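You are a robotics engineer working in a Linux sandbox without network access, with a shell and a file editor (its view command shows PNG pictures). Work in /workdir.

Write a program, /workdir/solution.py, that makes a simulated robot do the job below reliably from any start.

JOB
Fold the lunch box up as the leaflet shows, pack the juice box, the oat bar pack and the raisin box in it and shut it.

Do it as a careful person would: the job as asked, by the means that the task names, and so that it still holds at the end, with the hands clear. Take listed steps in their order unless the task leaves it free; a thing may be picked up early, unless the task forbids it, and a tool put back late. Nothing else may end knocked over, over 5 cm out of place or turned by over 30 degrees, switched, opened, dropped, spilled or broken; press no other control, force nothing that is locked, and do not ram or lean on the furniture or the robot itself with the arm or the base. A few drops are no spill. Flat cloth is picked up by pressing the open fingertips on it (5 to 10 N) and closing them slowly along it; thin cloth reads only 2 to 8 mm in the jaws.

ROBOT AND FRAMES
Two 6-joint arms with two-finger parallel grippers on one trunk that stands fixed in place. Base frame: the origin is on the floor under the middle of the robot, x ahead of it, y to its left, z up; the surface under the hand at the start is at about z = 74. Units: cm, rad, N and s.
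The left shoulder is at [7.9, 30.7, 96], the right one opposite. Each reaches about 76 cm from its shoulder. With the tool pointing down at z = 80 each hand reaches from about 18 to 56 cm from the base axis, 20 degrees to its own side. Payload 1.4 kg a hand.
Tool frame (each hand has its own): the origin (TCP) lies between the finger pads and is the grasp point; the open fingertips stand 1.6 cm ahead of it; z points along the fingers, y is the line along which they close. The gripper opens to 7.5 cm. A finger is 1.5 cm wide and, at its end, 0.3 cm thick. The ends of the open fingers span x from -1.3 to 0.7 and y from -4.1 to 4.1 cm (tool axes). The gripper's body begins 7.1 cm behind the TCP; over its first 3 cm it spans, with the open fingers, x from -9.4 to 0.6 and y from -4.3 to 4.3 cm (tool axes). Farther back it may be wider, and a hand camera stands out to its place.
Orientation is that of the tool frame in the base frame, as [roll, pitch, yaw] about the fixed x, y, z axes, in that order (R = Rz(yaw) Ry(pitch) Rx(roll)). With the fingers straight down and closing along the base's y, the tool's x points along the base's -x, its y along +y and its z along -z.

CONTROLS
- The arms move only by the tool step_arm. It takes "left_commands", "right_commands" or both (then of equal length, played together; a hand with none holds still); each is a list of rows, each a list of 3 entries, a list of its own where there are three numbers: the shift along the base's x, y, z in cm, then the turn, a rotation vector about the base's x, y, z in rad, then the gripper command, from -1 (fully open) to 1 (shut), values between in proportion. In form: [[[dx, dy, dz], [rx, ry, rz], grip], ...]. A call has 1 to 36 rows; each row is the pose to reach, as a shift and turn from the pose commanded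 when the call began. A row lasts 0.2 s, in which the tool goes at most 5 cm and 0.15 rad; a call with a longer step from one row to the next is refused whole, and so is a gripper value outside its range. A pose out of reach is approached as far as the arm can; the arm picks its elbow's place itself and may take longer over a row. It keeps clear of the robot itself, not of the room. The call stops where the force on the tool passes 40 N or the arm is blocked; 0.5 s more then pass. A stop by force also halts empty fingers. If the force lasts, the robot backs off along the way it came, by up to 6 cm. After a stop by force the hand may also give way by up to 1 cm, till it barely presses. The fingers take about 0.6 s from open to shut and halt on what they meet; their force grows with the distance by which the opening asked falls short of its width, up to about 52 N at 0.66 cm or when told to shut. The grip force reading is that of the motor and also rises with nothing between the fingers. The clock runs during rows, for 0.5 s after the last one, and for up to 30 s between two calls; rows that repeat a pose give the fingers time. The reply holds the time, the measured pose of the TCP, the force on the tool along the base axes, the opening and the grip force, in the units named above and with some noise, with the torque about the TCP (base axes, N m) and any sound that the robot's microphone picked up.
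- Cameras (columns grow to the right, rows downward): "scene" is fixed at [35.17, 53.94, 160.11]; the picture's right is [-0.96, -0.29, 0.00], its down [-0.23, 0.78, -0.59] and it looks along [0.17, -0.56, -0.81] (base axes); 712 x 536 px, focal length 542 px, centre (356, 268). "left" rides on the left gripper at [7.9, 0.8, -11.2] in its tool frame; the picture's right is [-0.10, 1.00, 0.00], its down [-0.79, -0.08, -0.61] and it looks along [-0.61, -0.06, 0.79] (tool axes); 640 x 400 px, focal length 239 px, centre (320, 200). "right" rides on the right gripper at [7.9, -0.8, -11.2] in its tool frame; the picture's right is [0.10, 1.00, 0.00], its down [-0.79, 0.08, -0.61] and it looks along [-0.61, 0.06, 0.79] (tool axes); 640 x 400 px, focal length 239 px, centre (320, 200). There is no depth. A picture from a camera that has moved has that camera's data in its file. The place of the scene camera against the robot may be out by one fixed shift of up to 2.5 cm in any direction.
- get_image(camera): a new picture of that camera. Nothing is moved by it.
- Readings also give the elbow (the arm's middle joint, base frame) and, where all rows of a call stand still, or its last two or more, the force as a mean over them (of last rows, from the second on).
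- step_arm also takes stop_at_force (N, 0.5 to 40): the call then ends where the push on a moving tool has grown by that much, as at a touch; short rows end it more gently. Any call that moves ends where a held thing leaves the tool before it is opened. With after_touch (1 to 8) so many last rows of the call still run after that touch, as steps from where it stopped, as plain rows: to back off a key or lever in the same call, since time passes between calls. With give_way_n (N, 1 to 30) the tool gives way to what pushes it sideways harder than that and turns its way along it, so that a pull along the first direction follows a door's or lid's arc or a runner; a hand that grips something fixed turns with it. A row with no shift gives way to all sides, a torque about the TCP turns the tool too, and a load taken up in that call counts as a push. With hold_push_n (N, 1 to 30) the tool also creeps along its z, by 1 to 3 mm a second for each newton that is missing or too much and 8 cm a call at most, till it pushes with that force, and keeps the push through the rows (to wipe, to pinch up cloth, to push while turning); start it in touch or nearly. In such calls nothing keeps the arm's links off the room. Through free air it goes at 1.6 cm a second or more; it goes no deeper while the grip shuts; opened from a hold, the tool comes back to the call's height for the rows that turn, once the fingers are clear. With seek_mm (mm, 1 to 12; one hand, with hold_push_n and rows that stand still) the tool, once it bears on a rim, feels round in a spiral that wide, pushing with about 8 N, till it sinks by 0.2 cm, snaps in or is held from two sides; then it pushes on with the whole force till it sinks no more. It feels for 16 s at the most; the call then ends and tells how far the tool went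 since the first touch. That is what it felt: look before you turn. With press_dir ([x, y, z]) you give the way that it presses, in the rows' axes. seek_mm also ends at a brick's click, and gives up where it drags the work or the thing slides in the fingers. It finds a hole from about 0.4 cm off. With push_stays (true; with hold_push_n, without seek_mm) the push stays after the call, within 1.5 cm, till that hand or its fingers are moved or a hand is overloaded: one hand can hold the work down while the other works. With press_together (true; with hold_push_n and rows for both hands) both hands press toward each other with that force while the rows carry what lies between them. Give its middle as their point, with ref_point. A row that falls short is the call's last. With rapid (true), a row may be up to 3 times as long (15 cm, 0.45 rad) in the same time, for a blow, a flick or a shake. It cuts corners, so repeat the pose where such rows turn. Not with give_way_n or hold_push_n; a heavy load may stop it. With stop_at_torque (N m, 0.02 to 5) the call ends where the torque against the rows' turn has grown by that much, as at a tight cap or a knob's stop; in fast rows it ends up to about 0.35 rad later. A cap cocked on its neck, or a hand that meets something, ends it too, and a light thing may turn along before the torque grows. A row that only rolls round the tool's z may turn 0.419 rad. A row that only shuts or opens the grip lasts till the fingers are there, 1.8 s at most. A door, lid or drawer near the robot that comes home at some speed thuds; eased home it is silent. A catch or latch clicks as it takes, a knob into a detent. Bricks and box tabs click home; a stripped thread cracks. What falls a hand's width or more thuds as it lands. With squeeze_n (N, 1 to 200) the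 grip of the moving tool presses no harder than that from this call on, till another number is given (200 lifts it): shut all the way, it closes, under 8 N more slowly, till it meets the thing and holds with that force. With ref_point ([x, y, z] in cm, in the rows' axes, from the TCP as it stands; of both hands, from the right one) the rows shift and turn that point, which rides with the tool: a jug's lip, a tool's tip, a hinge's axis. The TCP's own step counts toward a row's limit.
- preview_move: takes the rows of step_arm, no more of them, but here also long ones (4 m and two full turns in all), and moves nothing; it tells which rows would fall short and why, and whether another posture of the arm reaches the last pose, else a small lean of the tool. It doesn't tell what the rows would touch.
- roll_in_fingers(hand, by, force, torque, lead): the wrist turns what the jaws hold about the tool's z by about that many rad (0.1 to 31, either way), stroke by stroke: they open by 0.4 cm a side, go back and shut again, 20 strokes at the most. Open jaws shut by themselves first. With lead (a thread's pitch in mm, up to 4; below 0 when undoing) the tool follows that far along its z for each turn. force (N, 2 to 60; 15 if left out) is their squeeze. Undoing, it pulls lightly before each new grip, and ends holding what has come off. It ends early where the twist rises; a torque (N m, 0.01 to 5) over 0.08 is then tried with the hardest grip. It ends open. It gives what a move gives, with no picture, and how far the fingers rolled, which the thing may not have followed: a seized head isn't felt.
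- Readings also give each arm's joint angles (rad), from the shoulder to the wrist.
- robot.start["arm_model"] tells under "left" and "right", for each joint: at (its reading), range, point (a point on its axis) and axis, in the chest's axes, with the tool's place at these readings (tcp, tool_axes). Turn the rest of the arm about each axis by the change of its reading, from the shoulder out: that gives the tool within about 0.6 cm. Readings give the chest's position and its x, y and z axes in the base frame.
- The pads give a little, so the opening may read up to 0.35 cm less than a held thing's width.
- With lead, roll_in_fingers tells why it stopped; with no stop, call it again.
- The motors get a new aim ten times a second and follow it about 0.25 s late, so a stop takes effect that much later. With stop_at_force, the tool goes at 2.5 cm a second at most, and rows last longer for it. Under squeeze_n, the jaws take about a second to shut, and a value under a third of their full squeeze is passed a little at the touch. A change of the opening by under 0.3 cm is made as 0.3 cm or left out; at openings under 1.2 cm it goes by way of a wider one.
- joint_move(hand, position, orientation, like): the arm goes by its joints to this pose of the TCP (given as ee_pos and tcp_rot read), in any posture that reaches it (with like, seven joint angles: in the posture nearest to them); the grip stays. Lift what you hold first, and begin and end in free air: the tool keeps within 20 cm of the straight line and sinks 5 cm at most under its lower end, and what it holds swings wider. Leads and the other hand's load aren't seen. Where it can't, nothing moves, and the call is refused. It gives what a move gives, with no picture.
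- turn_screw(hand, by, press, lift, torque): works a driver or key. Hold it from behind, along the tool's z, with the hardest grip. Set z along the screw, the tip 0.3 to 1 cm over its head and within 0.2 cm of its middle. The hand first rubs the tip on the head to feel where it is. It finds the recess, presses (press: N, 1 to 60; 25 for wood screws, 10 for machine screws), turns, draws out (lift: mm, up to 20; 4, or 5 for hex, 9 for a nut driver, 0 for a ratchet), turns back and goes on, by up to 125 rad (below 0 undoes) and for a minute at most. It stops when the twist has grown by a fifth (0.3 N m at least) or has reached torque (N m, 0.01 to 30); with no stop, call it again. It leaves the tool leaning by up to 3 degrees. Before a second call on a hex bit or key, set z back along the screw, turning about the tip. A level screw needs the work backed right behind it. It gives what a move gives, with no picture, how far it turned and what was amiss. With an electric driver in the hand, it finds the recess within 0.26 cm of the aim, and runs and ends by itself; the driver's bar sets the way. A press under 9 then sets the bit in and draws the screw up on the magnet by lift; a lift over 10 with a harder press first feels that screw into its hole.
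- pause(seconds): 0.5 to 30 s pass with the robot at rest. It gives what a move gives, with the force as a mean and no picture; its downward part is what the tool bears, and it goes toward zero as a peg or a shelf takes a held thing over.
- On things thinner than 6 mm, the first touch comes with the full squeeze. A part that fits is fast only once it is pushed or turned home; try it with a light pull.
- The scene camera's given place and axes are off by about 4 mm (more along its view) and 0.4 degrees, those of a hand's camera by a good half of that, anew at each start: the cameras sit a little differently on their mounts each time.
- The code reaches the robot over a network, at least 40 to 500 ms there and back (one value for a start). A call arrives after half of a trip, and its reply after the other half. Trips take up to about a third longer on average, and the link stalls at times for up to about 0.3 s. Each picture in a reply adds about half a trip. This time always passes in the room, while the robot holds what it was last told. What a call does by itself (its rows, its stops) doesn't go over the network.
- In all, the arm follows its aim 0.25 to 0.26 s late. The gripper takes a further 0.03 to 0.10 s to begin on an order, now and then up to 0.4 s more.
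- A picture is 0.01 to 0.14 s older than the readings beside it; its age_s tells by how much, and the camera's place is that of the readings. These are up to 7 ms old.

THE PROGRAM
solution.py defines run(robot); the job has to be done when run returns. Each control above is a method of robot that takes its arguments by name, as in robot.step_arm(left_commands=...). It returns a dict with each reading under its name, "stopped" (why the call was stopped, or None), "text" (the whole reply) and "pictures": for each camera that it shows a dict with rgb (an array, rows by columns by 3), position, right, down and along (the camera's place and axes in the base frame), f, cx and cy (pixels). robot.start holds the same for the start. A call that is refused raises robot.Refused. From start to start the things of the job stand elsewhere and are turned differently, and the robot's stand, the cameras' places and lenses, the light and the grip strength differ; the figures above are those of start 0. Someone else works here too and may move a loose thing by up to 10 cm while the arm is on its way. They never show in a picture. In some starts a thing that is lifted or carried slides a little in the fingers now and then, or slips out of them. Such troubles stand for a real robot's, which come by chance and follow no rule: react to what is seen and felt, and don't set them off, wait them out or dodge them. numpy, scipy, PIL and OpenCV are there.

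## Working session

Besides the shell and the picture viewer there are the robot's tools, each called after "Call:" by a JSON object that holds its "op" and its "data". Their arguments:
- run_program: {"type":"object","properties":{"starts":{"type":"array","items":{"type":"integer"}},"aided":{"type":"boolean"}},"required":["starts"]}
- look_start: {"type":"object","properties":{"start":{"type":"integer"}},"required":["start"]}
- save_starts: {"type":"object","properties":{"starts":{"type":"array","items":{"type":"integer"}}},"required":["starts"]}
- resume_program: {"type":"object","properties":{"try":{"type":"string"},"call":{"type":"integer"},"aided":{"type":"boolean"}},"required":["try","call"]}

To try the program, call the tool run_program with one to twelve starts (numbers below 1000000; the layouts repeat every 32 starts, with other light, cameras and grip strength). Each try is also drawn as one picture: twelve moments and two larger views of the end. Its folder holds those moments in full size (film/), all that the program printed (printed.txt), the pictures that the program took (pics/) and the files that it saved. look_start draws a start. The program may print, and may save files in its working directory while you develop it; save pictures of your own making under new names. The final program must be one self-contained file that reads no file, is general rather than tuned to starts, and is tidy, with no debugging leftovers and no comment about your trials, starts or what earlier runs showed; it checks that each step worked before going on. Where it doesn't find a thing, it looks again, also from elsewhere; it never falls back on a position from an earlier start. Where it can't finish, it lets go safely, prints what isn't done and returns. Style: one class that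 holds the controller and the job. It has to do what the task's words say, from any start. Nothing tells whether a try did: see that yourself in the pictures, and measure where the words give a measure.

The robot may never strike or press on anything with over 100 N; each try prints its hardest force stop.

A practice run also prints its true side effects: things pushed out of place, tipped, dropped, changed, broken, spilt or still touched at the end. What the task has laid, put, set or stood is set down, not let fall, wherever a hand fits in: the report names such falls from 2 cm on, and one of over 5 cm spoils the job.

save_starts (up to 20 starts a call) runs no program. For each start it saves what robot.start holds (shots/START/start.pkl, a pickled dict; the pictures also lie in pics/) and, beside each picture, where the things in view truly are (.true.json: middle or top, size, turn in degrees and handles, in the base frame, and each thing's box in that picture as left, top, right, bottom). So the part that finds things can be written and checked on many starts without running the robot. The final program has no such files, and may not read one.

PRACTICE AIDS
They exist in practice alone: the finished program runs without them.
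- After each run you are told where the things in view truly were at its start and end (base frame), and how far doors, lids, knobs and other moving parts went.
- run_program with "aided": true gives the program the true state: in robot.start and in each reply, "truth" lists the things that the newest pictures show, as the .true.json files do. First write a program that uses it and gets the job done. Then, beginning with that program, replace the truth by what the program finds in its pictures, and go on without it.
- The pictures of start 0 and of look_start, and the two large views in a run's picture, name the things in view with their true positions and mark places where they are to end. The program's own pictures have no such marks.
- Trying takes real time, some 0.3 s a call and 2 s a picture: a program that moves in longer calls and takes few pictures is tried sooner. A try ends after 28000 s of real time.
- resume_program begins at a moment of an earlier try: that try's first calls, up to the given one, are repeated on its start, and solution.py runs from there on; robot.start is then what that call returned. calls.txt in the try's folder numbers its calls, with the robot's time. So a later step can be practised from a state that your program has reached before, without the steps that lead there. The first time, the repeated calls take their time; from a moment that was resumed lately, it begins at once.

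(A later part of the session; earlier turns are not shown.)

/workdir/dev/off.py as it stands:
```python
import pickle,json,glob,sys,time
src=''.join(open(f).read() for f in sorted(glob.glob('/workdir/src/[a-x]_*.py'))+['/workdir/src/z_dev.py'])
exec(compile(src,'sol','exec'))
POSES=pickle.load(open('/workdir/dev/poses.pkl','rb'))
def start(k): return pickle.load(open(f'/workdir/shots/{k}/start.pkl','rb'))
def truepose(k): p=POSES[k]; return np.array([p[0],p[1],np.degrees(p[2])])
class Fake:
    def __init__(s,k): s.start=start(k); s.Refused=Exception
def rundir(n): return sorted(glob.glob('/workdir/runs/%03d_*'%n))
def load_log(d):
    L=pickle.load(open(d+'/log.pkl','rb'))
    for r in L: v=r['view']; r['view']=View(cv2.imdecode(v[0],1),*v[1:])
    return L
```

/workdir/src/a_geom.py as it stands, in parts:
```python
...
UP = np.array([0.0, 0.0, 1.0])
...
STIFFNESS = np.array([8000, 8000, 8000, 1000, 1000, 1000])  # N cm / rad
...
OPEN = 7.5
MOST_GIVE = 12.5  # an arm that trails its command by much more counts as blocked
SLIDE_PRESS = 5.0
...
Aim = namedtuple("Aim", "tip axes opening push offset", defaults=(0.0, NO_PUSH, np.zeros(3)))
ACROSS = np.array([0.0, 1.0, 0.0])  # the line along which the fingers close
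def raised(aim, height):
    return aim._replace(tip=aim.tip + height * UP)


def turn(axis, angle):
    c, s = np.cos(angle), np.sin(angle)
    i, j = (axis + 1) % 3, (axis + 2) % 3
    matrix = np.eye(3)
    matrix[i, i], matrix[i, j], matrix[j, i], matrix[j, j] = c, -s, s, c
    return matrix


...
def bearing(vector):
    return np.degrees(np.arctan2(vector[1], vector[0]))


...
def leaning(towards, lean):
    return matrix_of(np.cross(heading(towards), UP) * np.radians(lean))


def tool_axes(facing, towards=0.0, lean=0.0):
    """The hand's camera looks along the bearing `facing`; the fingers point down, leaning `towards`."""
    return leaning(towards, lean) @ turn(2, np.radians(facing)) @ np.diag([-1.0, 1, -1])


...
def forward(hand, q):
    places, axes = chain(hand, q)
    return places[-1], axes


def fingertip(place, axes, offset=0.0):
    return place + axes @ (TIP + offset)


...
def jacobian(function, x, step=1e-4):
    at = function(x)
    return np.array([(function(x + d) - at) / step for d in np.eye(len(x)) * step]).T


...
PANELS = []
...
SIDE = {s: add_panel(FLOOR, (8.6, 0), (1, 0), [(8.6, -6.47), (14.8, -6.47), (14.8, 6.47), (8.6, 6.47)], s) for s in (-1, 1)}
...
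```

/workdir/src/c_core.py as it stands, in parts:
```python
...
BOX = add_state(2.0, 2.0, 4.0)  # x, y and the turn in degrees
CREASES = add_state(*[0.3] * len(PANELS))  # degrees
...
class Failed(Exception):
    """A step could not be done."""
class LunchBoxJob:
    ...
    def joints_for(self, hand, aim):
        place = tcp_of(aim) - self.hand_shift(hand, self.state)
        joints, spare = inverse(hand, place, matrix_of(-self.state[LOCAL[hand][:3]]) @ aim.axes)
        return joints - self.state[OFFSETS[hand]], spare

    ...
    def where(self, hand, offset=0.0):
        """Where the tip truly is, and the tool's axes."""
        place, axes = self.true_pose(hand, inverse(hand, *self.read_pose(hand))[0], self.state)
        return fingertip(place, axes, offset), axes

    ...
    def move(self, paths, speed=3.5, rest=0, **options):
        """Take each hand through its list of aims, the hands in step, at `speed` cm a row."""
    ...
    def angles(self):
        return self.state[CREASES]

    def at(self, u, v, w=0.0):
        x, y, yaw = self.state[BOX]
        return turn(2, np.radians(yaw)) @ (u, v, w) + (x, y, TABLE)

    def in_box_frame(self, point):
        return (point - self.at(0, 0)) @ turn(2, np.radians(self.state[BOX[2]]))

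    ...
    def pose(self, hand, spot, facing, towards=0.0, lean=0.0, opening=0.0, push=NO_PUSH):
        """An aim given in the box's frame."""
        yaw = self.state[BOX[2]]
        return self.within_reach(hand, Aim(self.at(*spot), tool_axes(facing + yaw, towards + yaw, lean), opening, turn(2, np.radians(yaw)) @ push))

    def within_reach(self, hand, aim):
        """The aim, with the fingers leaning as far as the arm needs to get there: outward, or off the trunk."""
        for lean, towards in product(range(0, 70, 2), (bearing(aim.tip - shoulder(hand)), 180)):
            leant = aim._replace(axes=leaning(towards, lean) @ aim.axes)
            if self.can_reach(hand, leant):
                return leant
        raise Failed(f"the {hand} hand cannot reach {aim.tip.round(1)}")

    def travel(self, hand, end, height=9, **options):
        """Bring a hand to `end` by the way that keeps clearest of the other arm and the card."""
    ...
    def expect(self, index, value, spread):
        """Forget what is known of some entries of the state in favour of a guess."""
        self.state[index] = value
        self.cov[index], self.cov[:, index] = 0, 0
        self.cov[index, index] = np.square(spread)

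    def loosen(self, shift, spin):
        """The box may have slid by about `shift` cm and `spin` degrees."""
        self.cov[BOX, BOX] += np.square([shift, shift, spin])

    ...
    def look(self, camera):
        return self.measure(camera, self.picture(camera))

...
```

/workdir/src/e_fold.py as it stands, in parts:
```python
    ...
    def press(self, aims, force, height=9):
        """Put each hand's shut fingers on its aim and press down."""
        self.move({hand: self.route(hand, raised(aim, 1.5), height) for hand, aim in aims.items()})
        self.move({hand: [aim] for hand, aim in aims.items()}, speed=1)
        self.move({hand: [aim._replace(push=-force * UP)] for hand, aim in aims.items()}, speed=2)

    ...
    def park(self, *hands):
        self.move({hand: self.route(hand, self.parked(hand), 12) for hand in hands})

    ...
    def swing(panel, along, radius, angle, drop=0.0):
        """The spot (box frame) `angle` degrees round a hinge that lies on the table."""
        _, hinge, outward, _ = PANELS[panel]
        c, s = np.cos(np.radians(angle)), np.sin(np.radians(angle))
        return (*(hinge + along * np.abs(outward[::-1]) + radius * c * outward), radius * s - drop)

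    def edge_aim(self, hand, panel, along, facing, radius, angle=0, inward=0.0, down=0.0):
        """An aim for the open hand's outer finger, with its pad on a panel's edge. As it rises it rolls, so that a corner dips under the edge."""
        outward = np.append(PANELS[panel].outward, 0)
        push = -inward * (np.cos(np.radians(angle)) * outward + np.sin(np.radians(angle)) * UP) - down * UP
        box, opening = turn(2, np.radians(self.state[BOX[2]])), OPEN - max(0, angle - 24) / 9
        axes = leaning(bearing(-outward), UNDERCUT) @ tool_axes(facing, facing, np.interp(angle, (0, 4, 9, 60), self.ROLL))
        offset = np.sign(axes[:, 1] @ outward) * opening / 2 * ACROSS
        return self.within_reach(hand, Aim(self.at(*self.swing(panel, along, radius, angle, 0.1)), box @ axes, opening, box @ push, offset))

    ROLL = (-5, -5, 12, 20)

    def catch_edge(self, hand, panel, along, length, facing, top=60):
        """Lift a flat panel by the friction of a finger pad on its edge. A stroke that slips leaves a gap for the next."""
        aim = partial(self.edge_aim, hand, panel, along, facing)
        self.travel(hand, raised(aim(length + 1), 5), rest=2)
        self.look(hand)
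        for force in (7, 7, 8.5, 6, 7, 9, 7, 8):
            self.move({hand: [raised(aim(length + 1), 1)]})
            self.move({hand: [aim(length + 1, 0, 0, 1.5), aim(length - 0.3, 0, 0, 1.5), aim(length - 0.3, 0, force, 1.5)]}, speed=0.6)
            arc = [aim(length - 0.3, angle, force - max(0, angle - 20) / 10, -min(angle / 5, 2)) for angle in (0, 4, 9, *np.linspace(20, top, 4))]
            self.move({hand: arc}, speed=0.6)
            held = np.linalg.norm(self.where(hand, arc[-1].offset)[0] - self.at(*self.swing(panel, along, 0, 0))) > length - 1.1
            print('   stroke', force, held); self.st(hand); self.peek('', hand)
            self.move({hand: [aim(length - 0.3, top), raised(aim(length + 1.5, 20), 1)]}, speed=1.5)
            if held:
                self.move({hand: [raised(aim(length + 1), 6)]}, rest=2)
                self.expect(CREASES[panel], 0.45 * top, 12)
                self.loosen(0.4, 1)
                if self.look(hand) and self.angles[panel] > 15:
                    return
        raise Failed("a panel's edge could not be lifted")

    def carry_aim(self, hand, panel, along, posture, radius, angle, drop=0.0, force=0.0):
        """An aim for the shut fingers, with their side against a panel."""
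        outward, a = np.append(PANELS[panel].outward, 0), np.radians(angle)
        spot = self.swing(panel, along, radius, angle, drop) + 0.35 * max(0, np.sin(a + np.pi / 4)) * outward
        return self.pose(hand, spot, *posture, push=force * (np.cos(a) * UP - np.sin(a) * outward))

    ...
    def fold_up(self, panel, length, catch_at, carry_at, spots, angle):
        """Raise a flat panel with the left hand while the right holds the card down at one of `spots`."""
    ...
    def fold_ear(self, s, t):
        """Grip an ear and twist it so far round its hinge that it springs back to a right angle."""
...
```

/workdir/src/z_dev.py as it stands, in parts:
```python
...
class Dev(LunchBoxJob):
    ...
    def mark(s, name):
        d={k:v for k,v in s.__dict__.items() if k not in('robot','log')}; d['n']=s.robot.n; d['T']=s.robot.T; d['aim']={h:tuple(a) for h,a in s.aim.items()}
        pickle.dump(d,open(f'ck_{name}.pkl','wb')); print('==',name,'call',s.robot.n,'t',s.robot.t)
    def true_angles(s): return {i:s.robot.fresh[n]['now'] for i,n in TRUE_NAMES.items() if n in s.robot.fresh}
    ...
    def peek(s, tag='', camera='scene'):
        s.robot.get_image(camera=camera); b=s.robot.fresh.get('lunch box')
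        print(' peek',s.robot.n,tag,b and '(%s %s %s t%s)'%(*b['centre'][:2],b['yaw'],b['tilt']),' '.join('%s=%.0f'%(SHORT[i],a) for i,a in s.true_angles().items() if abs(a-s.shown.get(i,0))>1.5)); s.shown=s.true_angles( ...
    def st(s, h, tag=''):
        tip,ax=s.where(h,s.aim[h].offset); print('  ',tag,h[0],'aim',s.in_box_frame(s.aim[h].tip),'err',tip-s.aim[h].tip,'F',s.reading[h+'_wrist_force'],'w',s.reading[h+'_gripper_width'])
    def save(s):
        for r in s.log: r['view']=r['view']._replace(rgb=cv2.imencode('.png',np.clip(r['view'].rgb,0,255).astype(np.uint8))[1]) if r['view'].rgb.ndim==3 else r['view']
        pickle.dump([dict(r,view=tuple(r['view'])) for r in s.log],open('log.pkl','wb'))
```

Call:
{"op": "resume_program", "data": {"try": "025_start22", "call": 32, "aided": true}}

```text
start 22: the program crashed; ended at 190 s after 56 calls; force stops 0; side effects: lunch box is still touched; picture: runs/053_start22/film.png
truly, at the start (base frame, cm): lunch box middle [38.9, 14.1, 74.1], turned 13.0 degrees; juice box middle [52.2, -18.5, 75.5], turned -35.0 degrees; lunch box inside top [38.9, 14.2, 74.2], turned 13.0 degrees; oat bar pack middle [36.4, -24.3, 74.9], turned -127.0 degrees; raisin box middle [22.9, -16.9, 75.0], turned 37.0 degrees; lunch box left side middle [27.5, 11.4, 74.1], turned to -0.0 degrees (shut 90.0, open 0.0); lunch box left front ear middle [29.6, 2.3, 74.1], turned to -0.0 degrees (shut 90.0, open 0.0); lunch box left back ear middle [25.4, 20.6, 74.1], turned to 0.0 degrees (shut 90.0, open 0.0); lunch box front wall middle [41.1, 4.5, 74.1], turned to -0.0 degrees (shut 90.0, open 0.0); lunch box back wall middle [36.7, 23.6, 74.1], turned to -0.0 degrees (shut 90.0, open 0.0); lunch box wall top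 middle [41.9, 1.2, 74.1], turned to -0.0 degrees (shut 90.0, open 0.0); lunch box inner wall middle [42.6, -2.0, 74.1], turned to -0.0 degrees (shut 90.0, open 0.0); lunch box right side middle [50.3, 16.7, 74.1], turned to -0.0 degrees (shut 90.0, open 0.0); lunch box left lid wing middle [24.2, 30.8, 74.1], turned to 0.0 degrees (shut 90.0, open 0.0); lunch box lid middle [34.6, 32.8, 74.1], turned to 0.0 degrees (shut 90.0, open 0.0); lunch box right front ear middle [52.4, 7.5, 74.1], turned to -0.0 degrees (shut 90.0, open 0.0)
truly, at the end (base frame, cm): lunch box middle [38.2, 16.8, 74.1], turned 2.0 degrees; juice box middle [52.2, -18.5, 75.5], turned -35.0 degrees; lunch box inside top [38.2, 16.9, 74.2], turned 2.0 degrees; oat bar pack middle [36.4, -24.3, 74.9], turned -127.0 degrees; raisin box middle [22.9, -16.9, 75.0], turned 37.0 degrees; lunch box right side middle [49.9, 17.3, 74.1], turned to 0.0 degrees (shut 90.0, open 0.0); lunch box left side middle [26.5, 16.3, 74.1], turned to 0.1 degrees (shut 90.0, open 0.0); lunch box front wall middle [38.6, 7.0, 74.1], turned to 0.0 degrees (shut 90.0, open 0.0); lunch box right back ear middle [49.4, 26.7, 74.1], turned to 0.3 degrees (shut 90.0, open 0.0); lunch box left front ear middle [26.9, 6.9, 74.1], turned to 0.0 degrees (shut 90.0, open 0.0); lunch box right front ear middle [50.2, 7.8, 74.1], turned to 0.1 degrees (shut 90.0, open 0.0); lunch box back wall middle [37.8, 26.6, 74.1], turned to 0.1 degrees (shut 90.0, open 0.0); lunch box left back ear middle [26.1, 25.7, 74.1], turned to 0.1 degrees (shut 90.0, open 0.0); lunch box wall top middle [38.7, 3.6, 74.1], turned to -0.1 degrees (shut 90.0, open 0.0); lunch box inner wall middle [38.8, 0.3, 74.1], turned to 0.0 degrees (shut 90.0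, open 0.0); lunch box right lid wing middle [47.9, 36.8, 74.1], turned to 0.0 degrees (shut 90.0, open 0.0)
truly, parts that move: lunch box left side turns from 90 (shut) to 0 (open) degrees: -0 at the start, -0 to 0.1 on the way, 0.1 at the end; lunch box left front ear turns from 90 (shut) to 0 (open) degrees: -0 at the start, -0 to -0 on the way, 0 at the end; lunch box left back ear turns from 90 (shut) to 0 (open) degrees: 0 at the start, 0 to 0.1 on the way, 0.1 at the end; lunch box front wall turns from 90 (shut) to 0 (open) degrees: -0 at the start, -0 to -0 on the way, 0 at the end; lunch box back wall turns from 90 (shut) to 0 (open) degrees: -0 at the start, -0 to 0.1 on the way, 0.1 at the end; lunch box wall top turns from 90 (shut) to 0 (open) degrees: -0 at the start, -0.1 to -0 on the way, -0.1 at the end; lunch box inner wall turns from 90 (shut) to 0 (open) degrees: -0 at the start, -0 to 0.1 on the way, 0 at the end; lunch box right side turns from 90 (shut) to 0 (open) degrees: -0 at the start, -0 to -0 on the way, 0 at the end
 look 40 l 190/201 box [38.4 16.4  2.2] (38.3 16.7 2.0 t0) 
== pos call 40 t 93.6
   pin (array([-4. ,  0. ,  0.2]), np.float64(4.45), 118, 28, 34)
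    r aim [-4.   0.   0.2] err [-0.2 -0.5 -0.4] F [-1.7, -3.2, 19.6] w 0.0
 look 46 l 122/152 box [38.4 16.5  2.1] (38.3 16.7 2.0 t0) 
   stroke 7 False
    l aim [11.5 -0.   5. ] err [-1.6  0.2 -0.6] F [-2.6, -0.4, -0.8] w 3.49
 peek 50  (38.3 16.7 2.0 t0) 
   stroke 7 False
    l aim [11.5 -0.   5. ] err [-1.5  0.1 -0.6] F [1.0, -0.3, -0.1] w 3.49
 peek 55  (38.3 16.7 2.0 t0) 
   stroke 8.5 False
    l aim [11.5 -0.   5. ] err [-2.6  0.4 -1.1] F [-2.3, -0.2, 0.4] w 3.53
 peek 60  (38.3 16.7 2.0 t0) 
   stroke 6 True
    l aim [11.5 -0.   5. ] err [-0.9  0.1 -0.3] F [0.2, -1.0, -1.6] w 3.49
 peek 65  (38.3 16.7 2.0 t0) 
 look 68 l 126/157 box [38.4 16.6  2.4] (38.3 16.7 2.0 t0) S+=-0
   stroke 7 False
    l aim [11.6  0.   5. ] err [-1.5  0.2 -0.5] F [4.9, -1.7, -0.4] w 3.55
 peek 72  (38.3 16.7 2.0 t0) 
   stroke 9 False
    l aim [11.6  0.   5. ] err [-2.8  0.3 -1.1] F [5.3, -1.4, -0.3] w 3.49
 peek 77  (38.2 16.7 2.0 t0) 
   stroke 7 False
    l aim [11.6  0.   5. ] err [-1.6  0.2 -0.6] F [4.6, -2.2, -2.3] w 3.49
 peek 82  (38.2 16.8 2.0 t0) 
   stroke 8 False
    l aim [11.6  0.   5. ] err [-2.2  0.3 -0.8] F [1.9, -1.0, -0.6] w 3.53
 peek 87  (38.2 16.8 2.0 t0) 
Traceback (most recent call last):
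  File "solution.py", line 1087, in run
    j.fold_up(SIDE[s],6.2,0,3,[(-s*u,v) for u in (0,2,4) for v in (0,-1.5)],152)
    ~~~~~~~~~^^^^^^^^^^^^^^^^^^^^^^^^^^^^^^^^^^^^^^^^^^^^^^^^^^^^^^^^^^^^^^^^^^^
  File "solution.py", line 903, in fold_up
    self.catch_edge("left", panel, catch_at, length, -90)
    ~~~~~~~~~~~~~~~^^^^^^^^^^^^^^^^^^^^^^^^^^^^^^^^^^^^^^
  File "solution.py", line 885, in catch_edge
    raise Failed("a panel's edge could not be lifted")
<run_path>.Failed: a panel's edge could not be lifted
```

```bash
cd /workdir; cat > dev/f2.py <<'E'
def run(robot):
    global UNDERCUT
    j=Dev(robot,'/workdir/runs/053_start22/ck_pos.pkl'); j.use_truth=True; j.edge=19; j.quiet=True
    try:
        h='left'; s=1; L=6.2
        j.press({'right':j.pose('right',(-4,0,.2),118,28,34)},24)
        j.ROLL=(0,0,0,0)
        aim=partial(j.edge_aim,h,SIDE[1],0,-90)
        j.travel(h, raised(aim(L+1),5), rest=2); j.look(h); j.mark('pin')
        for UNDERCUT,roll,P in ((6,0,4),(6,0,7),(3,0,5),(3,6,5),(3,-6,5),(12,0,5)):
            j.ROLL=(roll,)*4
            j.move({h: [raised(aim(L + 1), 1)]})
            j.move({h: [aim(L + 1, 0, 0, 1.5), aim(L - 0.3, 0, 0, 1.5), aim(L - 0.3, 0, P, 1.5)]}, speed=0.6)
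            out=[]
            for a in (0,2,4,4,6,8,8,10,11.5,13):
                j.move({h:[aim(L-.3,a,P,0)]},speed=.6)
                j.robot.get_image(camera=h); th=j.true_angles().get(SIDE[1],np.nan)
                t=j.in_box_frame(j.where(h,j.aim[h].offset)[0])
                out.append('%.1f %.2f %.2f|'%(th,t[0]-8.6-6.2*np.cos(np.radians(th)),t[2]-6.2*np.sin(np.radians(th))))
                if t[0]<13.5: break
            print(UNDERCUT,roll,P,':',*out)
            j.move({h: [aim(L - 0.3, a), raised(aim(L + 1.5, 10), 1)]}, speed=1.5)
    finally: j.save()
E
./mk f2
```

```text
(no output)
```

Call:
{"op": "resume_program", "data": {"try": "053_start22", "call": 8, "aided": true}}

```text
start 22: the program crashed; ended at 22 s after 1 calls; force stops 0; side effects: none; picture: runs/054_start22/film.png
truly, at the start (base frame, cm): lunch box middle [38.9, 14.1, 74.1], turned 13.0 degrees; juice box middle [52.2, -18.5, 75.5], turned -35.0 degrees; lunch box inside top [38.9, 14.2, 74.2], turned 13.0 degrees; oat bar pack middle [36.4, -24.3, 74.9], turned -127.0 degrees; raisin box middle [22.9, -16.9, 75.0], turned 37.0 degrees; lunch box left side middle [27.5, 11.4, 74.1], turned to -0.0 degrees (shut 90.0, open 0.0); lunch box left front ear middle [29.6, 2.3, 74.1], turned to -0.0 degrees (shut 90.0, open 0.0); lunch box left back ear middle [25.4, 20.6, 74.1], turned to 0.0 degrees (shut 90.0, open 0.0); lunch box front wall middle [41.1, 4.5, 74.1], turned to -0.0 degrees (shut 90.0, open 0.0); lunch box back wall middle [36.7, 23.6, 74.1], turned to -0.0 degrees (shut 90.0, open 0.0); lunch box wall top middle [41.9, 1.2, 74.1], turned to -0.0 degrees (shut 90.0, open 0.0); lunch box inner wall middle [42.6, -2.0, 74.1], turned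 to -0.0 degrees (shut 90.0, open 0.0); lunch box right side middle [50.3, 16.7, 74.1], turned to -0.0 degrees (shut 90.0, open 0.0); lunch box left lid wing middle [24.2, 30.8, 74.1], turned to 0.0 degrees (shut 90.0, open 0.0); lunch box lid middle [34.6, 32.8, 74.1], turned to 0.0 degrees (shut 90.0, open 0.0); lunch box right front ear middle [52.4, 7.5, 74.1], turned to -0.0 degrees (shut 90.0, open 0.0)
truly, at the end (base frame, cm): lunch box middle [38.9, 14.1, 74.1], turned 13.0 degrees; juice box middle [52.2, -18.5, 75.5], turned -35.0 degrees; lunch box inside top [38.9, 14.2, 74.2], turned 13.0 degrees; oat bar pack middle [36.4, -24.3, 74.9], turned -127.0 degrees; raisin box middle [22.9, -16.9, 75.0], turned 37.0 degrees; lunch box left front ear middle [29.6, 2.3, 74.1], turned to -0.0 degrees (shut 90.0, open 0.0); lunch box back wall middle [36.7, 23.6, 74.1], turned to -0.0 degrees (shut 90.0, open 0.0); lunch box front wall middle [41.1, 4.5, 74.1], turned to -0.0 degrees (shut 90.0, open 0.0); lunch box left side middle [27.5, 11.4, 74.1], turned to -0.0 degrees (shut 90.0, open 0.0); lunch box wall top middle [41.9, 1.2, 74.1], turned to -0.0 degrees (shut 90.0, open 0.0); lunch box inner wall middle [42.6, -2.0, 74.1], turned to -0.0 degrees (shut 90.0, open 0.0); lunch box right side middle [50.3, 16.7, 74.1], turned to -0.0 degrees (shut 90.0, open 0.0); lunch box left back ear middle [25.4, 20.6, 74.1], turned to 0.0 degrees (shut 90.0, open 0.0); lunch box right back ear middle [48.2, 25.8, 74.1], turned to 0.0 degrees (shut 90.0, open 0.0); lunch box right front ear middle [52.4, 7.5, 74.1], turned to -0.0 degrees (shut 90.0, open 0.0); lunch box lid middle [34.6, 32.8, 74.1], turned to 0.0 degrees (shut 90.0, open 0.0)
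truly, parts that move: lunch box left side turns from 90 (shut) to 0 (open) degrees: -0 at the start, -0 to -0 on the way, -0 at the end; lunch box left front ear turns from 90 (shut) to 0 (open) degrees: -0 at the start, -0 to -0 on the way, -0 at the end; lunch box left back ear turns from 90 (shut) to 0 (open) degrees: 0 at the start, 0 to 0 on the way, 0 at the end; lunch box front wall turns from 90 (shut) to 0 (open) degrees: -0 at the start, -0 to -0 on the way, -0 at the end; lunch box back wall turns from 90 (shut) to 0 (open) degrees: -0 at the start, -0 to -0 on the way, -0 at the end; lunch box wall top turns from 90 (shut) to 0 (open) degrees: -0 at the start, -0 to -0 on the way, -0 at the end; lunch box inner wall turns from 90 (shut) to 0 (open) degrees: -0 at the start, -0 to -0 on the way, -0 at the end; lunch box right side turns from 90 (shut) to 0 (open) degrees: -0 at the start, -0 to -0 on the way, -0 at the end
   ! 41 {'right ': 'row 16 (row 16: the arm would meet the other arm; short by 2.8 cm and 0.105 rad)'}
Traceback (most recent call last):
  File "solution.py", line 1086, in run
    j.press({'right':j.pose('right',(-4,0,.2),118,28,34)},24)
    ~~~~~~~^^^^^^^^^^^^^^^^^^^^^^^^^^^^^^^^^^^^^^^^^^^^^^^^^^
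  File "solution.py", line 754, in press
    self.move({hand: self.route(hand, raised(aim, 1.5), height) for hand, aim in aims.items()})
    ~~~~~~~~~^^^^^^^^^^^^^^^^^^^^^^^^^^^^^^^^^^^^^^^^^^^^^^^^^^^^^^^^^^^^^^^^^^^^^^^^^^^^^^^^^^
  File "solution.py", line 523, in move
    rows = rows[self.send(rows[:36], options) :]
                ~~~~~~~~~^^^^^^^^^^^^^^^^^^^^
  File "solution.py", line 554, in send
    raise Failed(trouble)
<run_path>.Failed: right hand out of reach, approached as far as the arm can
```

```bash
cd /workdir; sed -i "s/        j.press({'right':j.pose('right',(-4,0,.2),118,28,34)},24)/        j.park('left'); j.press({'right':j.pose('right',(-4,0,.2),118,28,34)},24)/" dev/f2.py; ./mk f2; sed -n '38,42p' runs/053*/calls.txt | cut -c1-100
```

```text
38 90.4 s step_arm
39 93.6 s step_arm
40 93.8 s get_image
41 99.6 s step_arm
42 105.2 s step_arm
```

Call:
{"op": "resume_program", "data": {"try": "053_start22", "call": 40, "aided": true}}

```text
start 22: the program crashed; ended at 106 s after 4 calls; force stops 0; side effects: none; picture: runs/055_start22/film.png
truly, at the start (base frame, cm): lunch box middle [38.9, 14.1, 74.1], turned 13.0 degrees; juice box middle [52.2, -18.5, 75.5], turned -35.0 degrees; lunch box inside top [38.9, 14.2, 74.2], turned 13.0 degrees; oat bar pack middle [36.4, -24.3, 74.9], turned -127.0 degrees; raisin box middle [22.9, -16.9, 75.0], turned 37.0 degrees; lunch box left side middle [27.5, 11.4, 74.1], turned to -0.0 degrees (shut 90.0, open 0.0); lunch box left front ear middle [29.6, 2.3, 74.1], turned to -0.0 degrees (shut 90.0, open 0.0); lunch box left back ear middle [25.4, 20.6, 74.1], turned to 0.0 degrees (shut 90.0, open 0.0); lunch box front wall middle [41.1, 4.5, 74.1], turned to -0.0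 degrees (shut 90.0, open 0.0); lunch box back wall middle [36.7, 23.6, 74.1], turned to -0.0 degrees (shut 90.0, open 0.0); lunch box wall top middle [41.9, 1.2, 74.1], turned to -0.0 degrees (shut 90.0, open 0.0); lunch box inner wall middle [42.6, -2.0, 74.1], turned to -0.0 degrees (shut 90.0, open 0.0); lunch box right side middle [50.3, 16.7, 74.1], turned to -0.0 degrees (shut 90.0, open 0.0); lunch box left lid wing middle [24.2, 30.8, 74.1], turned to 0.0 degrees (shut 90.0, open 0.0); lunch box lid middle [34.6, 32.8, 74.1], turned to 0.0 degrees (shut 90.0, open 0.0); lunch box right front ear middle [52.4, 7.5, 74.1], turned to -0.0 degrees (shut 90.0, open 0.0)
truly, at the end (base frame, cm): lunch box middle [38.4, 16.7, 74.1], turned 2.0 degrees; juice box middle [52.2, -18.5, 75.5], turned -35.0 degrees; lunch box inside top [38.3, 16.8, 74.2], turned 2.0 degrees; oat bar pack middle [36.4, -24.3, 74.9], turned -127.0 degrees; lunch box left side middle [26.6, 16.3, 74.1], turned to 0.0 degrees (shut 90.0, open 0.0); lunch box front wall middle [38.7, 6.8, 74.1], turned to 0.0 degrees (shut 90.0, open 0.0); lunch box left front ear middle [27.0, 6.9, 74.1], turned to 0.0 degrees (shut 90.0, open 0.0); lunch box back wall middle [38.0, 26.5, 74.1], turned to 0.0 degrees (shut 90.0, open 0.0); lunch box left back ear middle [26.4, 25.7, 74.1], turned to 0.0 degrees (shut 90.0, open 0.0); lunch box wall top middle [38.8, 3.5, 74.1], turned to -0.0 degrees (shut 90.0, open 0.0); lunch box inner wall middle [38.9, 0.2, 74.1], turned to 0.1 degrees (shut 90.0, open 0.0); lunch box right side middle [50.1, 17.1, 74.1], turned to 0.0 degrees (shut 90.0, open 0.0); lunch box right front ear middle [50.4, 7.7, 74.1], turned to 0.0 degrees (shut 90.0, open 0.0);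 lunch box right back ear middle [49.7, 26.5, 74.1], turned to 0.0 degrees (shut 90.0, open 0.0); lunch box lid middle [37.7, 35.9, 74.1], turned to -0.0 degrees (shut 90.0, open 0.0); lunch box left lid wing middle [27.1, 35.9, 74.1], turned to 0.0 degrees (shut 90.0, open 0.0)
truly, parts that move: lunch box left side turns from 90 (shut) to 0 (open) degrees: -0 at the start, -0 to -0 on the way, 0 at the end; lunch box left front ear turns from 90 (shut) to 0 (open) degrees: -0 at the start, -0 to -0 on the way, 0 at the end; lunch box left back ear turns from 90 (shut) to 0 (open) degrees: 0 at the start, 0 to 0 on the way, 0 at the end; lunch box front wall turns from 90 (shut) to 0 (open) degrees: -0 at the start, -0 to -0 on the way, 0 at the end; lunch box back wall turns from 90 (shut) to 0 (open) degrees: -0 at the start, -0 to -0 on the way, 0 at the end; lunch box wall top turns from 90 (shut) to 0 (open) degrees: -0 at the start, -0.1 to -0 on the way, -0 at the end; lunch box inner wall turns from 90 (shut) to 0 (open) degrees: -0 at the start, -0 to 0.1 on the way, 0.1 at the end; lunch box right side turns from 90 (shut) to 0 (open) degrees: -0 at the start, -0 to -0 on the way, 0 at the end
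   ! 44 {'stopped': 'stopped in row 4 (right hand): the arm was blocked (hand on something outside); the commanded pose is now the measured one', 'stops so far': 1, 'stopped in row 4 (right hand)': 'the arm w
Traceback (most recent call last):
  File "solution.py", line 1086, in run
    j.park('left'); j.press({'right':j.pose('right',(-4,0,.2),118,28,34)},24)
                    ~~~~~~~^^^^^^^^^^^^^^^^^^^^^^^^^^^^^^^^^^^^^^^^^^^^^^^^^^
  File "solution.py", line 756, in press
    self.move({hand: [aim._replace(push=-force * UP)] for hand, aim in aims.items()}, speed=2)
    ~~~~~~~~~^^^^^^^^^^^^^^^^^^^^^^^^^^^^^^^^^^^^^^^^^^^^^^^^^^^^^^^^^^^^^^^^^^^^^^^^^^^^^^^^^
  File "solution.py", line 523, in move
    rows = rows[self.send(rows[:36], options) :]
                ~~~~~~~~~^^^^^^^^^^^^^^^^^^^^
  File "solution.py", line 554, in send
    raise Failed(trouble)
<run_path>.Failed: stopped in row 4 (right hand): the arm was blocked (hand on something outside); the commanded pose is now the measured one
```

```bash
cd /workdir; sed -i "s/^MOST_GIVE = 12.5/MOST_GIVE = 11.0/" src/a_geom.py; sed -i "s/118,28,34)},24)/116,26,34)},20)/" dev/f2.py; ./mk f2; cd dev; python3 - <<'E'
exec(open('off.py').read())
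j=Dev(Fake(22),'/workdir/runs/053_start22/ck_pos.pkl')
a=j.pose('right',(-4,0,.2),118,28,34)
print(j.joints_for('right',a))
for F in (20,24):
    q=j.joints_for('right',a)[0]; slope=jacobian(lambda q: fingertip(*forward('right', q), a.offset), q); give=-F*UP@slope/STIFFNESS
    print(np.degrees(give),slope@give, forward('right',q+give)[0]-forward('right',q)[0])
E
```

```text
(array([ 1.2,  1. ,  1.4,  0.3,  1.9, -1. ]), np.float64(8.394835316228217))
[ 0.   7.3  4.1  8.8 -9.6  2.4] [ -5.9  -6.6 -11.2] [-6.1 -7.5 -9.2]
[  0.    8.7   4.9  10.5 -11.5   2.9] [ -7.1  -8.  -13.4] [ -7.5  -9.3 -10.5]
```

Call:
{"op": "resume_program", "data": {"try": "053_start22", "call": 40, "aided": true}}

```text
start 22: the program ran to its end; ended at 217 s after 144 calls; force stops 0; side effects: lunch box is still touched; picture: runs/056_start22/film.png
truly, at the start (base frame, cm): lunch box middle [38.9, 14.1, 74.1], turned 13.0 degrees; juice box middle [52.2, -18.5, 75.5], turned -35.0 degrees; lunch box inside top [38.9, 14.2, 74.2], turned 13.0 degrees; oat bar pack middle [36.4, -24.3, 74.9], turned -127.0 degrees; raisin box middle [22.9, -16.9, 75.0], turned 37.0 degrees; lunch box left side middle [27.5, 11.4, 74.1], turned to -0.0 degrees (shut 90.0, open 0.0); lunch box left front ear middle [29.6, 2.3, 74.1], turned to -0.0 degrees (shut 90.0, open 0.0); lunch box left back ear middle [25.4, 20.6, 74.1], turned to 0.0 degrees (shut 90.0, open 0.0); lunch box front wall middle [41.1, 4.5, 74.1], turned to -0.0 degrees (shut 90.0, open 0.0); lunch box back wall middle [36.7, 23.6, 74.1], turned to -0.0 degrees (shut 90.0, open 0.0); lunch box wall top middle [41.9, 1.2, 74.1], turned to -0.0 degrees (shut 90.0, open 0.0); lunch box inner wall middle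 [42.6, -2.0, 74.1], turned to -0.0 degrees (shut 90.0, open 0.0); lunch box right side middle [50.3, 16.7, 74.1], turned to -0.0 degrees (shut 90.0, open 0.0); lunch box left lid wing middle [24.2, 30.8, 74.1], turned to 0.0 degrees (shut 90.0, open 0.0); lunch box lid middle [34.6, 32.8, 74.1], turned to 0.0 degrees (shut 90.0, open 0.0); lunch box right front ear middle [52.4, 7.5, 74.1], turned to -0.0 degrees (shut 90.0, open 0.0)
truly, at the end (base frame, cm): lunch box middle [38.1, 16.7, 74.1], turned 2.0 degrees; lunch box inside top [38.1, 16.9, 74.2], turned 2.0 degrees; oat bar pack middle [36.4, -24.3, 74.9], turned -127.0 degrees; raisin box middle [22.9, -16.9, 75.0], turned 37.0 degrees; lunch box right side middle [49.8, 17.1, 74.1], turned to 0.3 degrees (shut 90.0, open 0.0); lunch box left side middle [26.4, 16.3, 74.1], turned to 0.1 degrees (shut 90.0, open 0.0); lunch box right front ear middle [50.1, 7.7, 74.1], turned to -0.0 degrees (shut 90.0, open 0.0); lunch box right back ear middle [49.5, 26.5, 74.1], turned to 0.0 degrees (shut 90.0, open 0.0); lunch box front wall middle [38.5, 6.9, 74.1], turned to 0.0 degrees (shut 90.0, open 0.0); lunch box left front ear middle [26.8, 6.9, 74.1], turned to 0.0 degrees (shut 90.0, open 0.0); lunch box back wall middle [37.8, 26.5, 74.1], turned to 0.0 degrees (shut 90.0, open 0.0); lunch box left back ear middle [26.1, 25.7, 74.1], turned to 0.1 degrees (shut 90.0, open 0.0); lunch box wall top middle [38.6, 3.6, 74.1], turned to -0.1 degrees (shut 90.0, open 0.0); lunch box inner wall middle [38.7, 0.3, 74.1], turned to 0.0 degrees (shut 90.0, open 0.0); lunch box right lid wing middle [48.0, 36.7, 74.1], turned to 0.0 degrees (shut 90.0, open 0.0); lunch box lid middle [37.4, 36.0, 74.1], turned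 to -0.0 degrees (shut 90.0, open 0.0)
truly, parts that move: lunch box left side turns from 90 (shut) to 0 (open) degrees: -0 at the start, -0 to 0.1 on the way, 0.1 at the end; lunch box left front ear turns from 90 (shut) to 0 (open) degrees: -0 at the start, -0 to -0 on the way, 0 at the end; lunch box left back ear turns from 90 (shut) to 0 (open) degrees: 0 at the start, 0 to 0.1 on the way, 0.1 at the end; lunch box front wall turns from 90 (shut) to 0 (open) degrees: -0 at the start, -0 to -0 on the way, 0 at the end; lunch box back wall turns from 90 (shut) to 0 (open) degrees: -0 at the start, -0 to 0.1 on the way, 0 at the end; lunch box wall top turns from 90 (shut) to 0 (open) degrees: -0 at the start, -0.1 to -0 on the way, -0.1 at the end; lunch box inner wall turns from 90 (shut) to 0 (open) degrees: -0 at the start, -0 to 0.1 on the way, 0 at the end; lunch box right side turns from 90 (shut) to 0 (open) degrees: -0 at the start, -0 to 7.2 on the way, 0.3 at the end
== pin call 46 t 109.7
6 0 4 : 0.5 -0.51 -0.10| 0.8 -0.49 -0.06| 1.4 -0.50 -0.06| 1.5 -0.50 -0.09| 1.5 -0.50 -0.05| 2.8 -0.50 -0.08| 2.9 -0.50 -0.09| 4.8 -0.48 -0.07| 5.7 -0.50 -0.05| 7.2 -0.49 -0.09|
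6 0 7 : 0.1 -0.63 -0.15| 0.1 -0.63 -0.12| 3.9 -0.65 -0.18| 3.9 -0.65 -0.16| 3.9 -0.65 -0.15| 3.9 -0.63 -0.12| 3.9 -0.65 -0.16| 4.2 -0.66 -0.14| 5.7 -0.65 -0.09| 6.4 -0.68 -0.11|
3 0 5 : 0.2 -0.61 -0.17| 0.2 -0.59 -0.12| 1.0 -0.64 -0.10| 1.0 -0.64 -0.12| 2.4 -0.61 -0.13| 2.7 -0.64 -0.13| 2.8 -0.64 -0.13| 4.8 -0.65 -0.20| 6.0 -0.62 -0.13| 7.2 -0.64 -0.11|
3 6 5 : 0.3 -0.63 -0.05| 0.4 -0.65 -0.07| 0.5 -0.67 -0.07| 0.6 -0.66 -0.06| 1.2 -0.65 -0.05| 3.1 -0.68 -0.05| 3.1 -0.69 -0.06| 5.1 -0.71 -0.08| 5.5 -0.72 -0.06| 6.8 -0.68 -0.06|
3 -6 5 : 0.2 -0.64 -0.07| 0.2 -0.64 -0.04| 0.7 -0.65 -0.05| 0.7 -0.66 -0.06| 1.9 -0.68 -0.02| 2.8 -0.70 -0.08| 2.8 -0.70 -0.08| 3.4 -0.70 -0.06| 5.1 -0.67 -0.05| 5.4 -0.69 -0.06|
12 0 5 : 2.0 -0.61 -0.05| 1.1 -0.63 -0.06| 1.2 -0.63 -0.04| 1.2 -0.63 -0.05| 1.7 -0.67 -0.07| 3.4 -0.66 -0.03| 3.4 -0.66 -0.04| 6.2 -0.67 -0.06| 6.2 -0.67 -0.05| 6.3 -0.68 -0.06|
```

```bash
cd /workdir; cat > dev/f2.py <<'E'
def run(robot):
    global UNDERCUT
    j=Dev(robot,'/workdir/runs/056_start22/ck_pin.pkl'); j.use_truth=True; j.edge=19; j.quiet=True
    try:
        h='left'; s=1; L=6.2
        aim=partial(j.edge_aim,h,SIDE[1],0,-90)
        for UNDERCUT,roll,P in ((6,0,2.5),(6,0,4),(6,0,7),(3,0,5)):
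            j.ROLL=(roll,)*4
            j.move({h: [raised(aim(L + 1), 1)]})
            j.move({h: [aim(L + 1, 0, 0, 1.5), aim(L - 0.3, 0, 0, 1.5), aim(L - 0.3, 0, P, 1.5)]}, speed=0.6)
            out=[]
            for a in (0,8,11,13,15,17,19,21,23,25,27,29,32):
                j.move({h:[aim(L-.3,a,P,0)._replace(opening=OPEN) if a<25 else aim(L-.3,24,P,-(a-24)*.24)]},speed=.6)
                j.robot.get_image(camera=h); th=j.true_angles().get(SIDE[1],np.nan)
                t=j.in_box_frame(j.where(h,j.aim[h].offset)[0])
                out.append('%d: %.1f %.2f %.2f|'%(a,th,t[0]-8.6-6.2*np.cos(np.radians(th)),t[2]-6.2*np.sin(np.radians(th))))
                if t[0]<13.2: break
            print(UNDERCUT,roll,P,':',*out)
            j.move({h: [aim(L - 0.3, 24), raised(aim(L + 1.5, 10), 1)]}, speed=1.5)
    finally: j.save()
E
./mk f2
```

```text
(no output)
```

Call:
{"op": "resume_program", "data": {"try": "056_start22", "call": 46, "aided": true}}

```text
start 22: the program ran to its end; ended at 182 s after 92 calls; force stops 0; side effects: lunch box is still touched; picture: runs/057_start22/film.png
truly, at the start (base frame, cm): lunch box middle [38.9, 14.1, 74.1], turned 13.0 degrees; juice box middle [52.2, -18.5, 75.5], turned -35.0 degrees; lunch box inside top [38.9, 14.2, 74.2], turned 13.0 degrees; oat bar pack middle [36.4, -24.3, 74.9], turned -127.0 degrees; raisin box middle [22.9, -16.9, 75.0], turned 37.0 degrees; lunch box left side middle [27.5, 11.4, 74.1], turned to -0.0 degrees (shut 90.0, open 0.0); lunch box left front ear middle [29.6, 2.3, 74.1], turned to -0.0 degrees (shut 90.0, open 0.0); lunch box left back ear middle [25.4, 20.6, 74.1], turned to 0.0 degrees (shut 90.0, open 0.0); lunch box front wall middle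 [41.1, 4.5, 74.1], turned to -0.0 degrees (shut 90.0, open 0.0); lunch box back wall middle [36.7, 23.6, 74.1], turned to -0.0 degrees (shut 90.0, open 0.0); lunch box wall top middle [41.9, 1.2, 74.1], turned to -0.0 degrees (shut 90.0, open 0.0); lunch box inner wall middle [42.6, -2.0, 74.1], turned to -0.0 degrees (shut 90.0, open 0.0); lunch box right side middle [50.3, 16.7, 74.1], turned to -0.0 degrees (shut 90.0, open 0.0); lunch box left lid wing middle [24.2, 30.8, 74.1], turned to 0.0 degrees (shut 90.0, open 0.0); lunch box lid middle [34.6, 32.8, 74.1], turned to 0.0 degrees (shut 90.0, open 0.0); lunch box right front ear middle [52.4, 7.5, 74.1], turned to -0.0 degrees (shut 90.0, open 0.0)
truly, at the end (base frame, cm): lunch box middle [38.2, 16.7, 74.1], turned 2.0 degrees; juice box middle [52.2, -18.5, 75.5], turned -35.0 degrees; lunch box inside top [38.2, 16.8, 74.2], turned 2.0 degrees; raisin box middle [22.9, -16.9, 75.0], turned 37.0 degrees; lunch box right side middle [49.8, 17.2, 74.6], turned to 8.9 degrees (shut 90.0, open 0.0); lunch box left side middle [26.5, 16.3, 74.1], turned to 0.1 degrees (shut 90.0, open 0.0); lunch box right front ear middle [50.1, 7.8, 74.6], turned to -0.0 degrees (shut 90.0, open 0.0); lunch box right back ear middle [49.4, 26.6, 74.6], turned to 0.0 degrees (shut 90.0, open 0.0); lunch box front wall middle [38.5, 6.9, 74.1], turned to 0.0 degrees (shut 90.0, open 0.0); lunch box left front ear middle [26.8, 6.9, 74.1], turned to 0.0 degrees (shut 90.0, open 0.0); lunch box back wall middle [37.8, 26.5, 74.1], turned to 0.0 degrees (shut 90.0, open 0.0); lunch box left back ear middle [26.1, 25.7, 74.1], turned to 0.1 degrees (shut 90.0, open 0.0); lunch box wall top middle [38.6, 3.6, 74.1], turned to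 -0.1 degrees (shut 90.0, open 0.0); lunch box inner wall middle [38.8, 0.3, 74.1], turned to 0.0 degrees (shut 90.0, open 0.0); lunch box right lid wing middle [48.0, 36.7, 74.1], turned to 0.0 degrees (shut 90.0, open 0.0); leaflet middle [72.2, 16.8, 87.3], turned -100.0 degrees
truly, parts that move: lunch box left side turns from 90 (shut) to 0 (open) degrees: -0 at the start, -0 to 0.1 on the way, 0.1 at the end; lunch box left front ear turns from 90 (shut) to 0 (open) degrees: -0 at the start, -0 to -0 on the way, 0 at the end; lunch box left back ear turns from 90 (shut) to 0 (open) degrees: 0 at the start, 0 to 0.1 on the way, 0.1 at the end; lunch box front wall turns from 90 (shut) to 0 (open) degrees: -0 at the start, -0 to -0 on the way, 0 at the end; lunch box back wall turns from 90 (shut) to 0 (open) degrees: -0 at the start, -0 to 0.1 on the way, 0 at the end; lunch box wall top turns from 90 (shut) to 0 (open) degrees: -0 at the start, -0.1 to -0 on the way, -0.1 at the end; lunch box inner wall turns from 90 (shut) to 0 (open) degrees: -0 at the start, -0 to 0.1 on the way, 0 at the end; lunch box right side turns from 90 (shut) to 0 (open) degrees: -0 at the start, -0 to 26 on the way, 8.9 at the end
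6 0 2.5 : 0: 0.0 -0.40 -0.06| 8: 5.9 -0.41 -0.05| 11: 6.0 -0.41 0.02| 13: 7.6 -0.42 -0.06| 15: 0.0 -1.99 0.90|
6 0 4 : 0: 0.0 -0.50 -0.11| 8: 3.0 -0.52 -0.11| 11: 5.8 -0.46 -0.02| 13: 6.7 -0.50 -0.06| 15: 8.1 -0.51 -0.05| 17: 11.4 -0.51 -0.13| 19: 11.8 -0.49 -0.03| 21: 12.4 -0.51 -0.05| 23: 0.0 -3.49 1.16|
6 0 7 : 0: 0.8 -0.62 -0.14| 8: 2.6 -0.64 -0.13| 11: 5.5 -0.66 -0.11| 13: 10.2 -0.66 -0.36| 15: 10.2 -0.68 -0.16| 17: 10.5 -0.71 -0.18| 19: 11.1 -0.66 -0.13| 21: 13.3 -0.70 -0.17| 23: 14.2 -0.66 -0.14| 25: 15.5 -0.68 -0.13| 27: 16.6 -0.69 -0.26| 29: 18.6 -0.69 -0.12| 32: 21.1 -0.64 -0.11|
3 0 5 : 0: 4.1 -0.63 -0.59| 8: 9.2 -0.68 -0.60| 11: 10.2 -0.65 -0.58| 13: 11.4 -0.68 -0.56| 15: 12.9 -0.65 -0.57| 17: 15.6 -0.64 -0.51| 19: 16.5 -0.66 -0.56| 21: 18.4 -0.67 -0.57| 23: 20.6 -0.67 -0.57| 25: 21.3 -0.64 -0.56| 27: 22.7 -0.66 -0.55| 29: 24.2 -0.63 -0.56| 32: 26.0 -0.64 -0.56|
```

```bash
cd /workdir; python3 - <<'E'
p='src/e_fold.py'; s=open(p).read()
a=s.index('    def edge_aim('); b=s.index('    def carry_aim(')
s=s[:a]+'''    def edge_aim(self, hand, panel, along, facing, radius, angle=0, inward=0.0, down=0.0):
        """An aim for the open hand's outer finger, with its pad on a panel's edge."""
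        outward = np.append(PANELS[panel].outward, 0)
        push = -inward * (np.cos(np.radians(angle)) * outward + np.sin(np.radians(angle)) * UP) - down * UP
        box, opening = turn(2, np.radians(self.state[BOX[2]])), OPEN - max(0, angle - 38) / 6
        axes = leaning(bearing(-outward), UNDERCUT) @ tool_axes(facing, facing, max(0, angle - 38))
        offset = np.sign(axes[:, 1] @ outward) * opening / 2 * ACROSS
        return self.within_reach(hand, Aim(self.at(*self.swing(panel, along, radius, angle, 0.1)), box @ axes, opening, box @ push, offset))

    def stroke(self, hand, aim, length, force, arc, speed):
        """Press the pad on a panel's edge and raise it along `arc`; tell whether the edge stayed on the pad."""
        self.move({hand: [raised(aim(length + 1), 1)]})
        self.move({hand: [aim(length + 1, 0, 0, 1.5), aim(length - 0.3, 0, 0, 1.5), aim(length - 0.3, 0, force, 1.5)]}, speed=0.6)
        self.move({hand: [aim(length - 0.3, *step) for step in [(0, force, 0)] + arc]}, speed=speed)
        slip = np.linalg.norm((self.where(hand, self.aim[hand].offset)[0] - self.aim[hand].tip)[:2])
        print('   stroke', force, round(slip,1)); self.st(hand); self.peek('', hand)
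        self.move({hand: [aim(length - 0.3, arc[-1][0]), raised(aim(length + 1.5, 20), 1)]}, speed=1.5)
        return slip < 1.5

    def catch_edge(self, hand, panel, along, length, facing):
        """Lift a flat panel by the friction of a finger pad on its edge; the gap that this leaves gives a second stroke its hold."""
        aim = partial(self.edge_aim, hand, panel, along, facing)
        self.travel(hand, raised(aim(length + 1), 5), rest=2)
        self.look(hand)
        for force in (7.5, 8.5, 7, 9.5, 8):
            self.stroke(hand, aim, length, force, [(angle, force, 0) for angle in (12, 24, 36)], 0.25)
            self.stroke(hand, aim, length, force, [(angle, force - max(0, angle - 30) / 8, -min(angle / 10, 2)) for angle in (12, 24, 36, 48, 60)], 0.4)
            self.move({hand: [raised(aim(length + 1), 6)]}, rest=2)
            self.expect(CREASES[panel], 25, 12)
            self.loosen(0.4, 1)
            if self.look(hand) and self.angles[panel] > 15:
                return
        raise Failed("a panel's edge could not be lifted")

'''+s[b:]
open(p,'w').write(s)
E
cat > dev/f1.py <<'E'
def run(robot):
    j=Dev(robot,'/workdir/runs/053_start22/ck_pos.pkl'); j.use_truth=True; j.edge=19
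    try:
        j.park('left')
        for s in (1,-1):
            j.fold_up(SIDE[s],6.2,0,3,[(-s*u,v) for u in (0,2,4) for v in (0,-1.5)],152)
        j.mark('sides')
        for s,t in ((1,-1),(1,1),(-1,-1),(-1,1)): j.fold_ear(s,t)
        j.mark('ears')
    finally: j.save()
E
./mk f1
```

```text
(no output)
```

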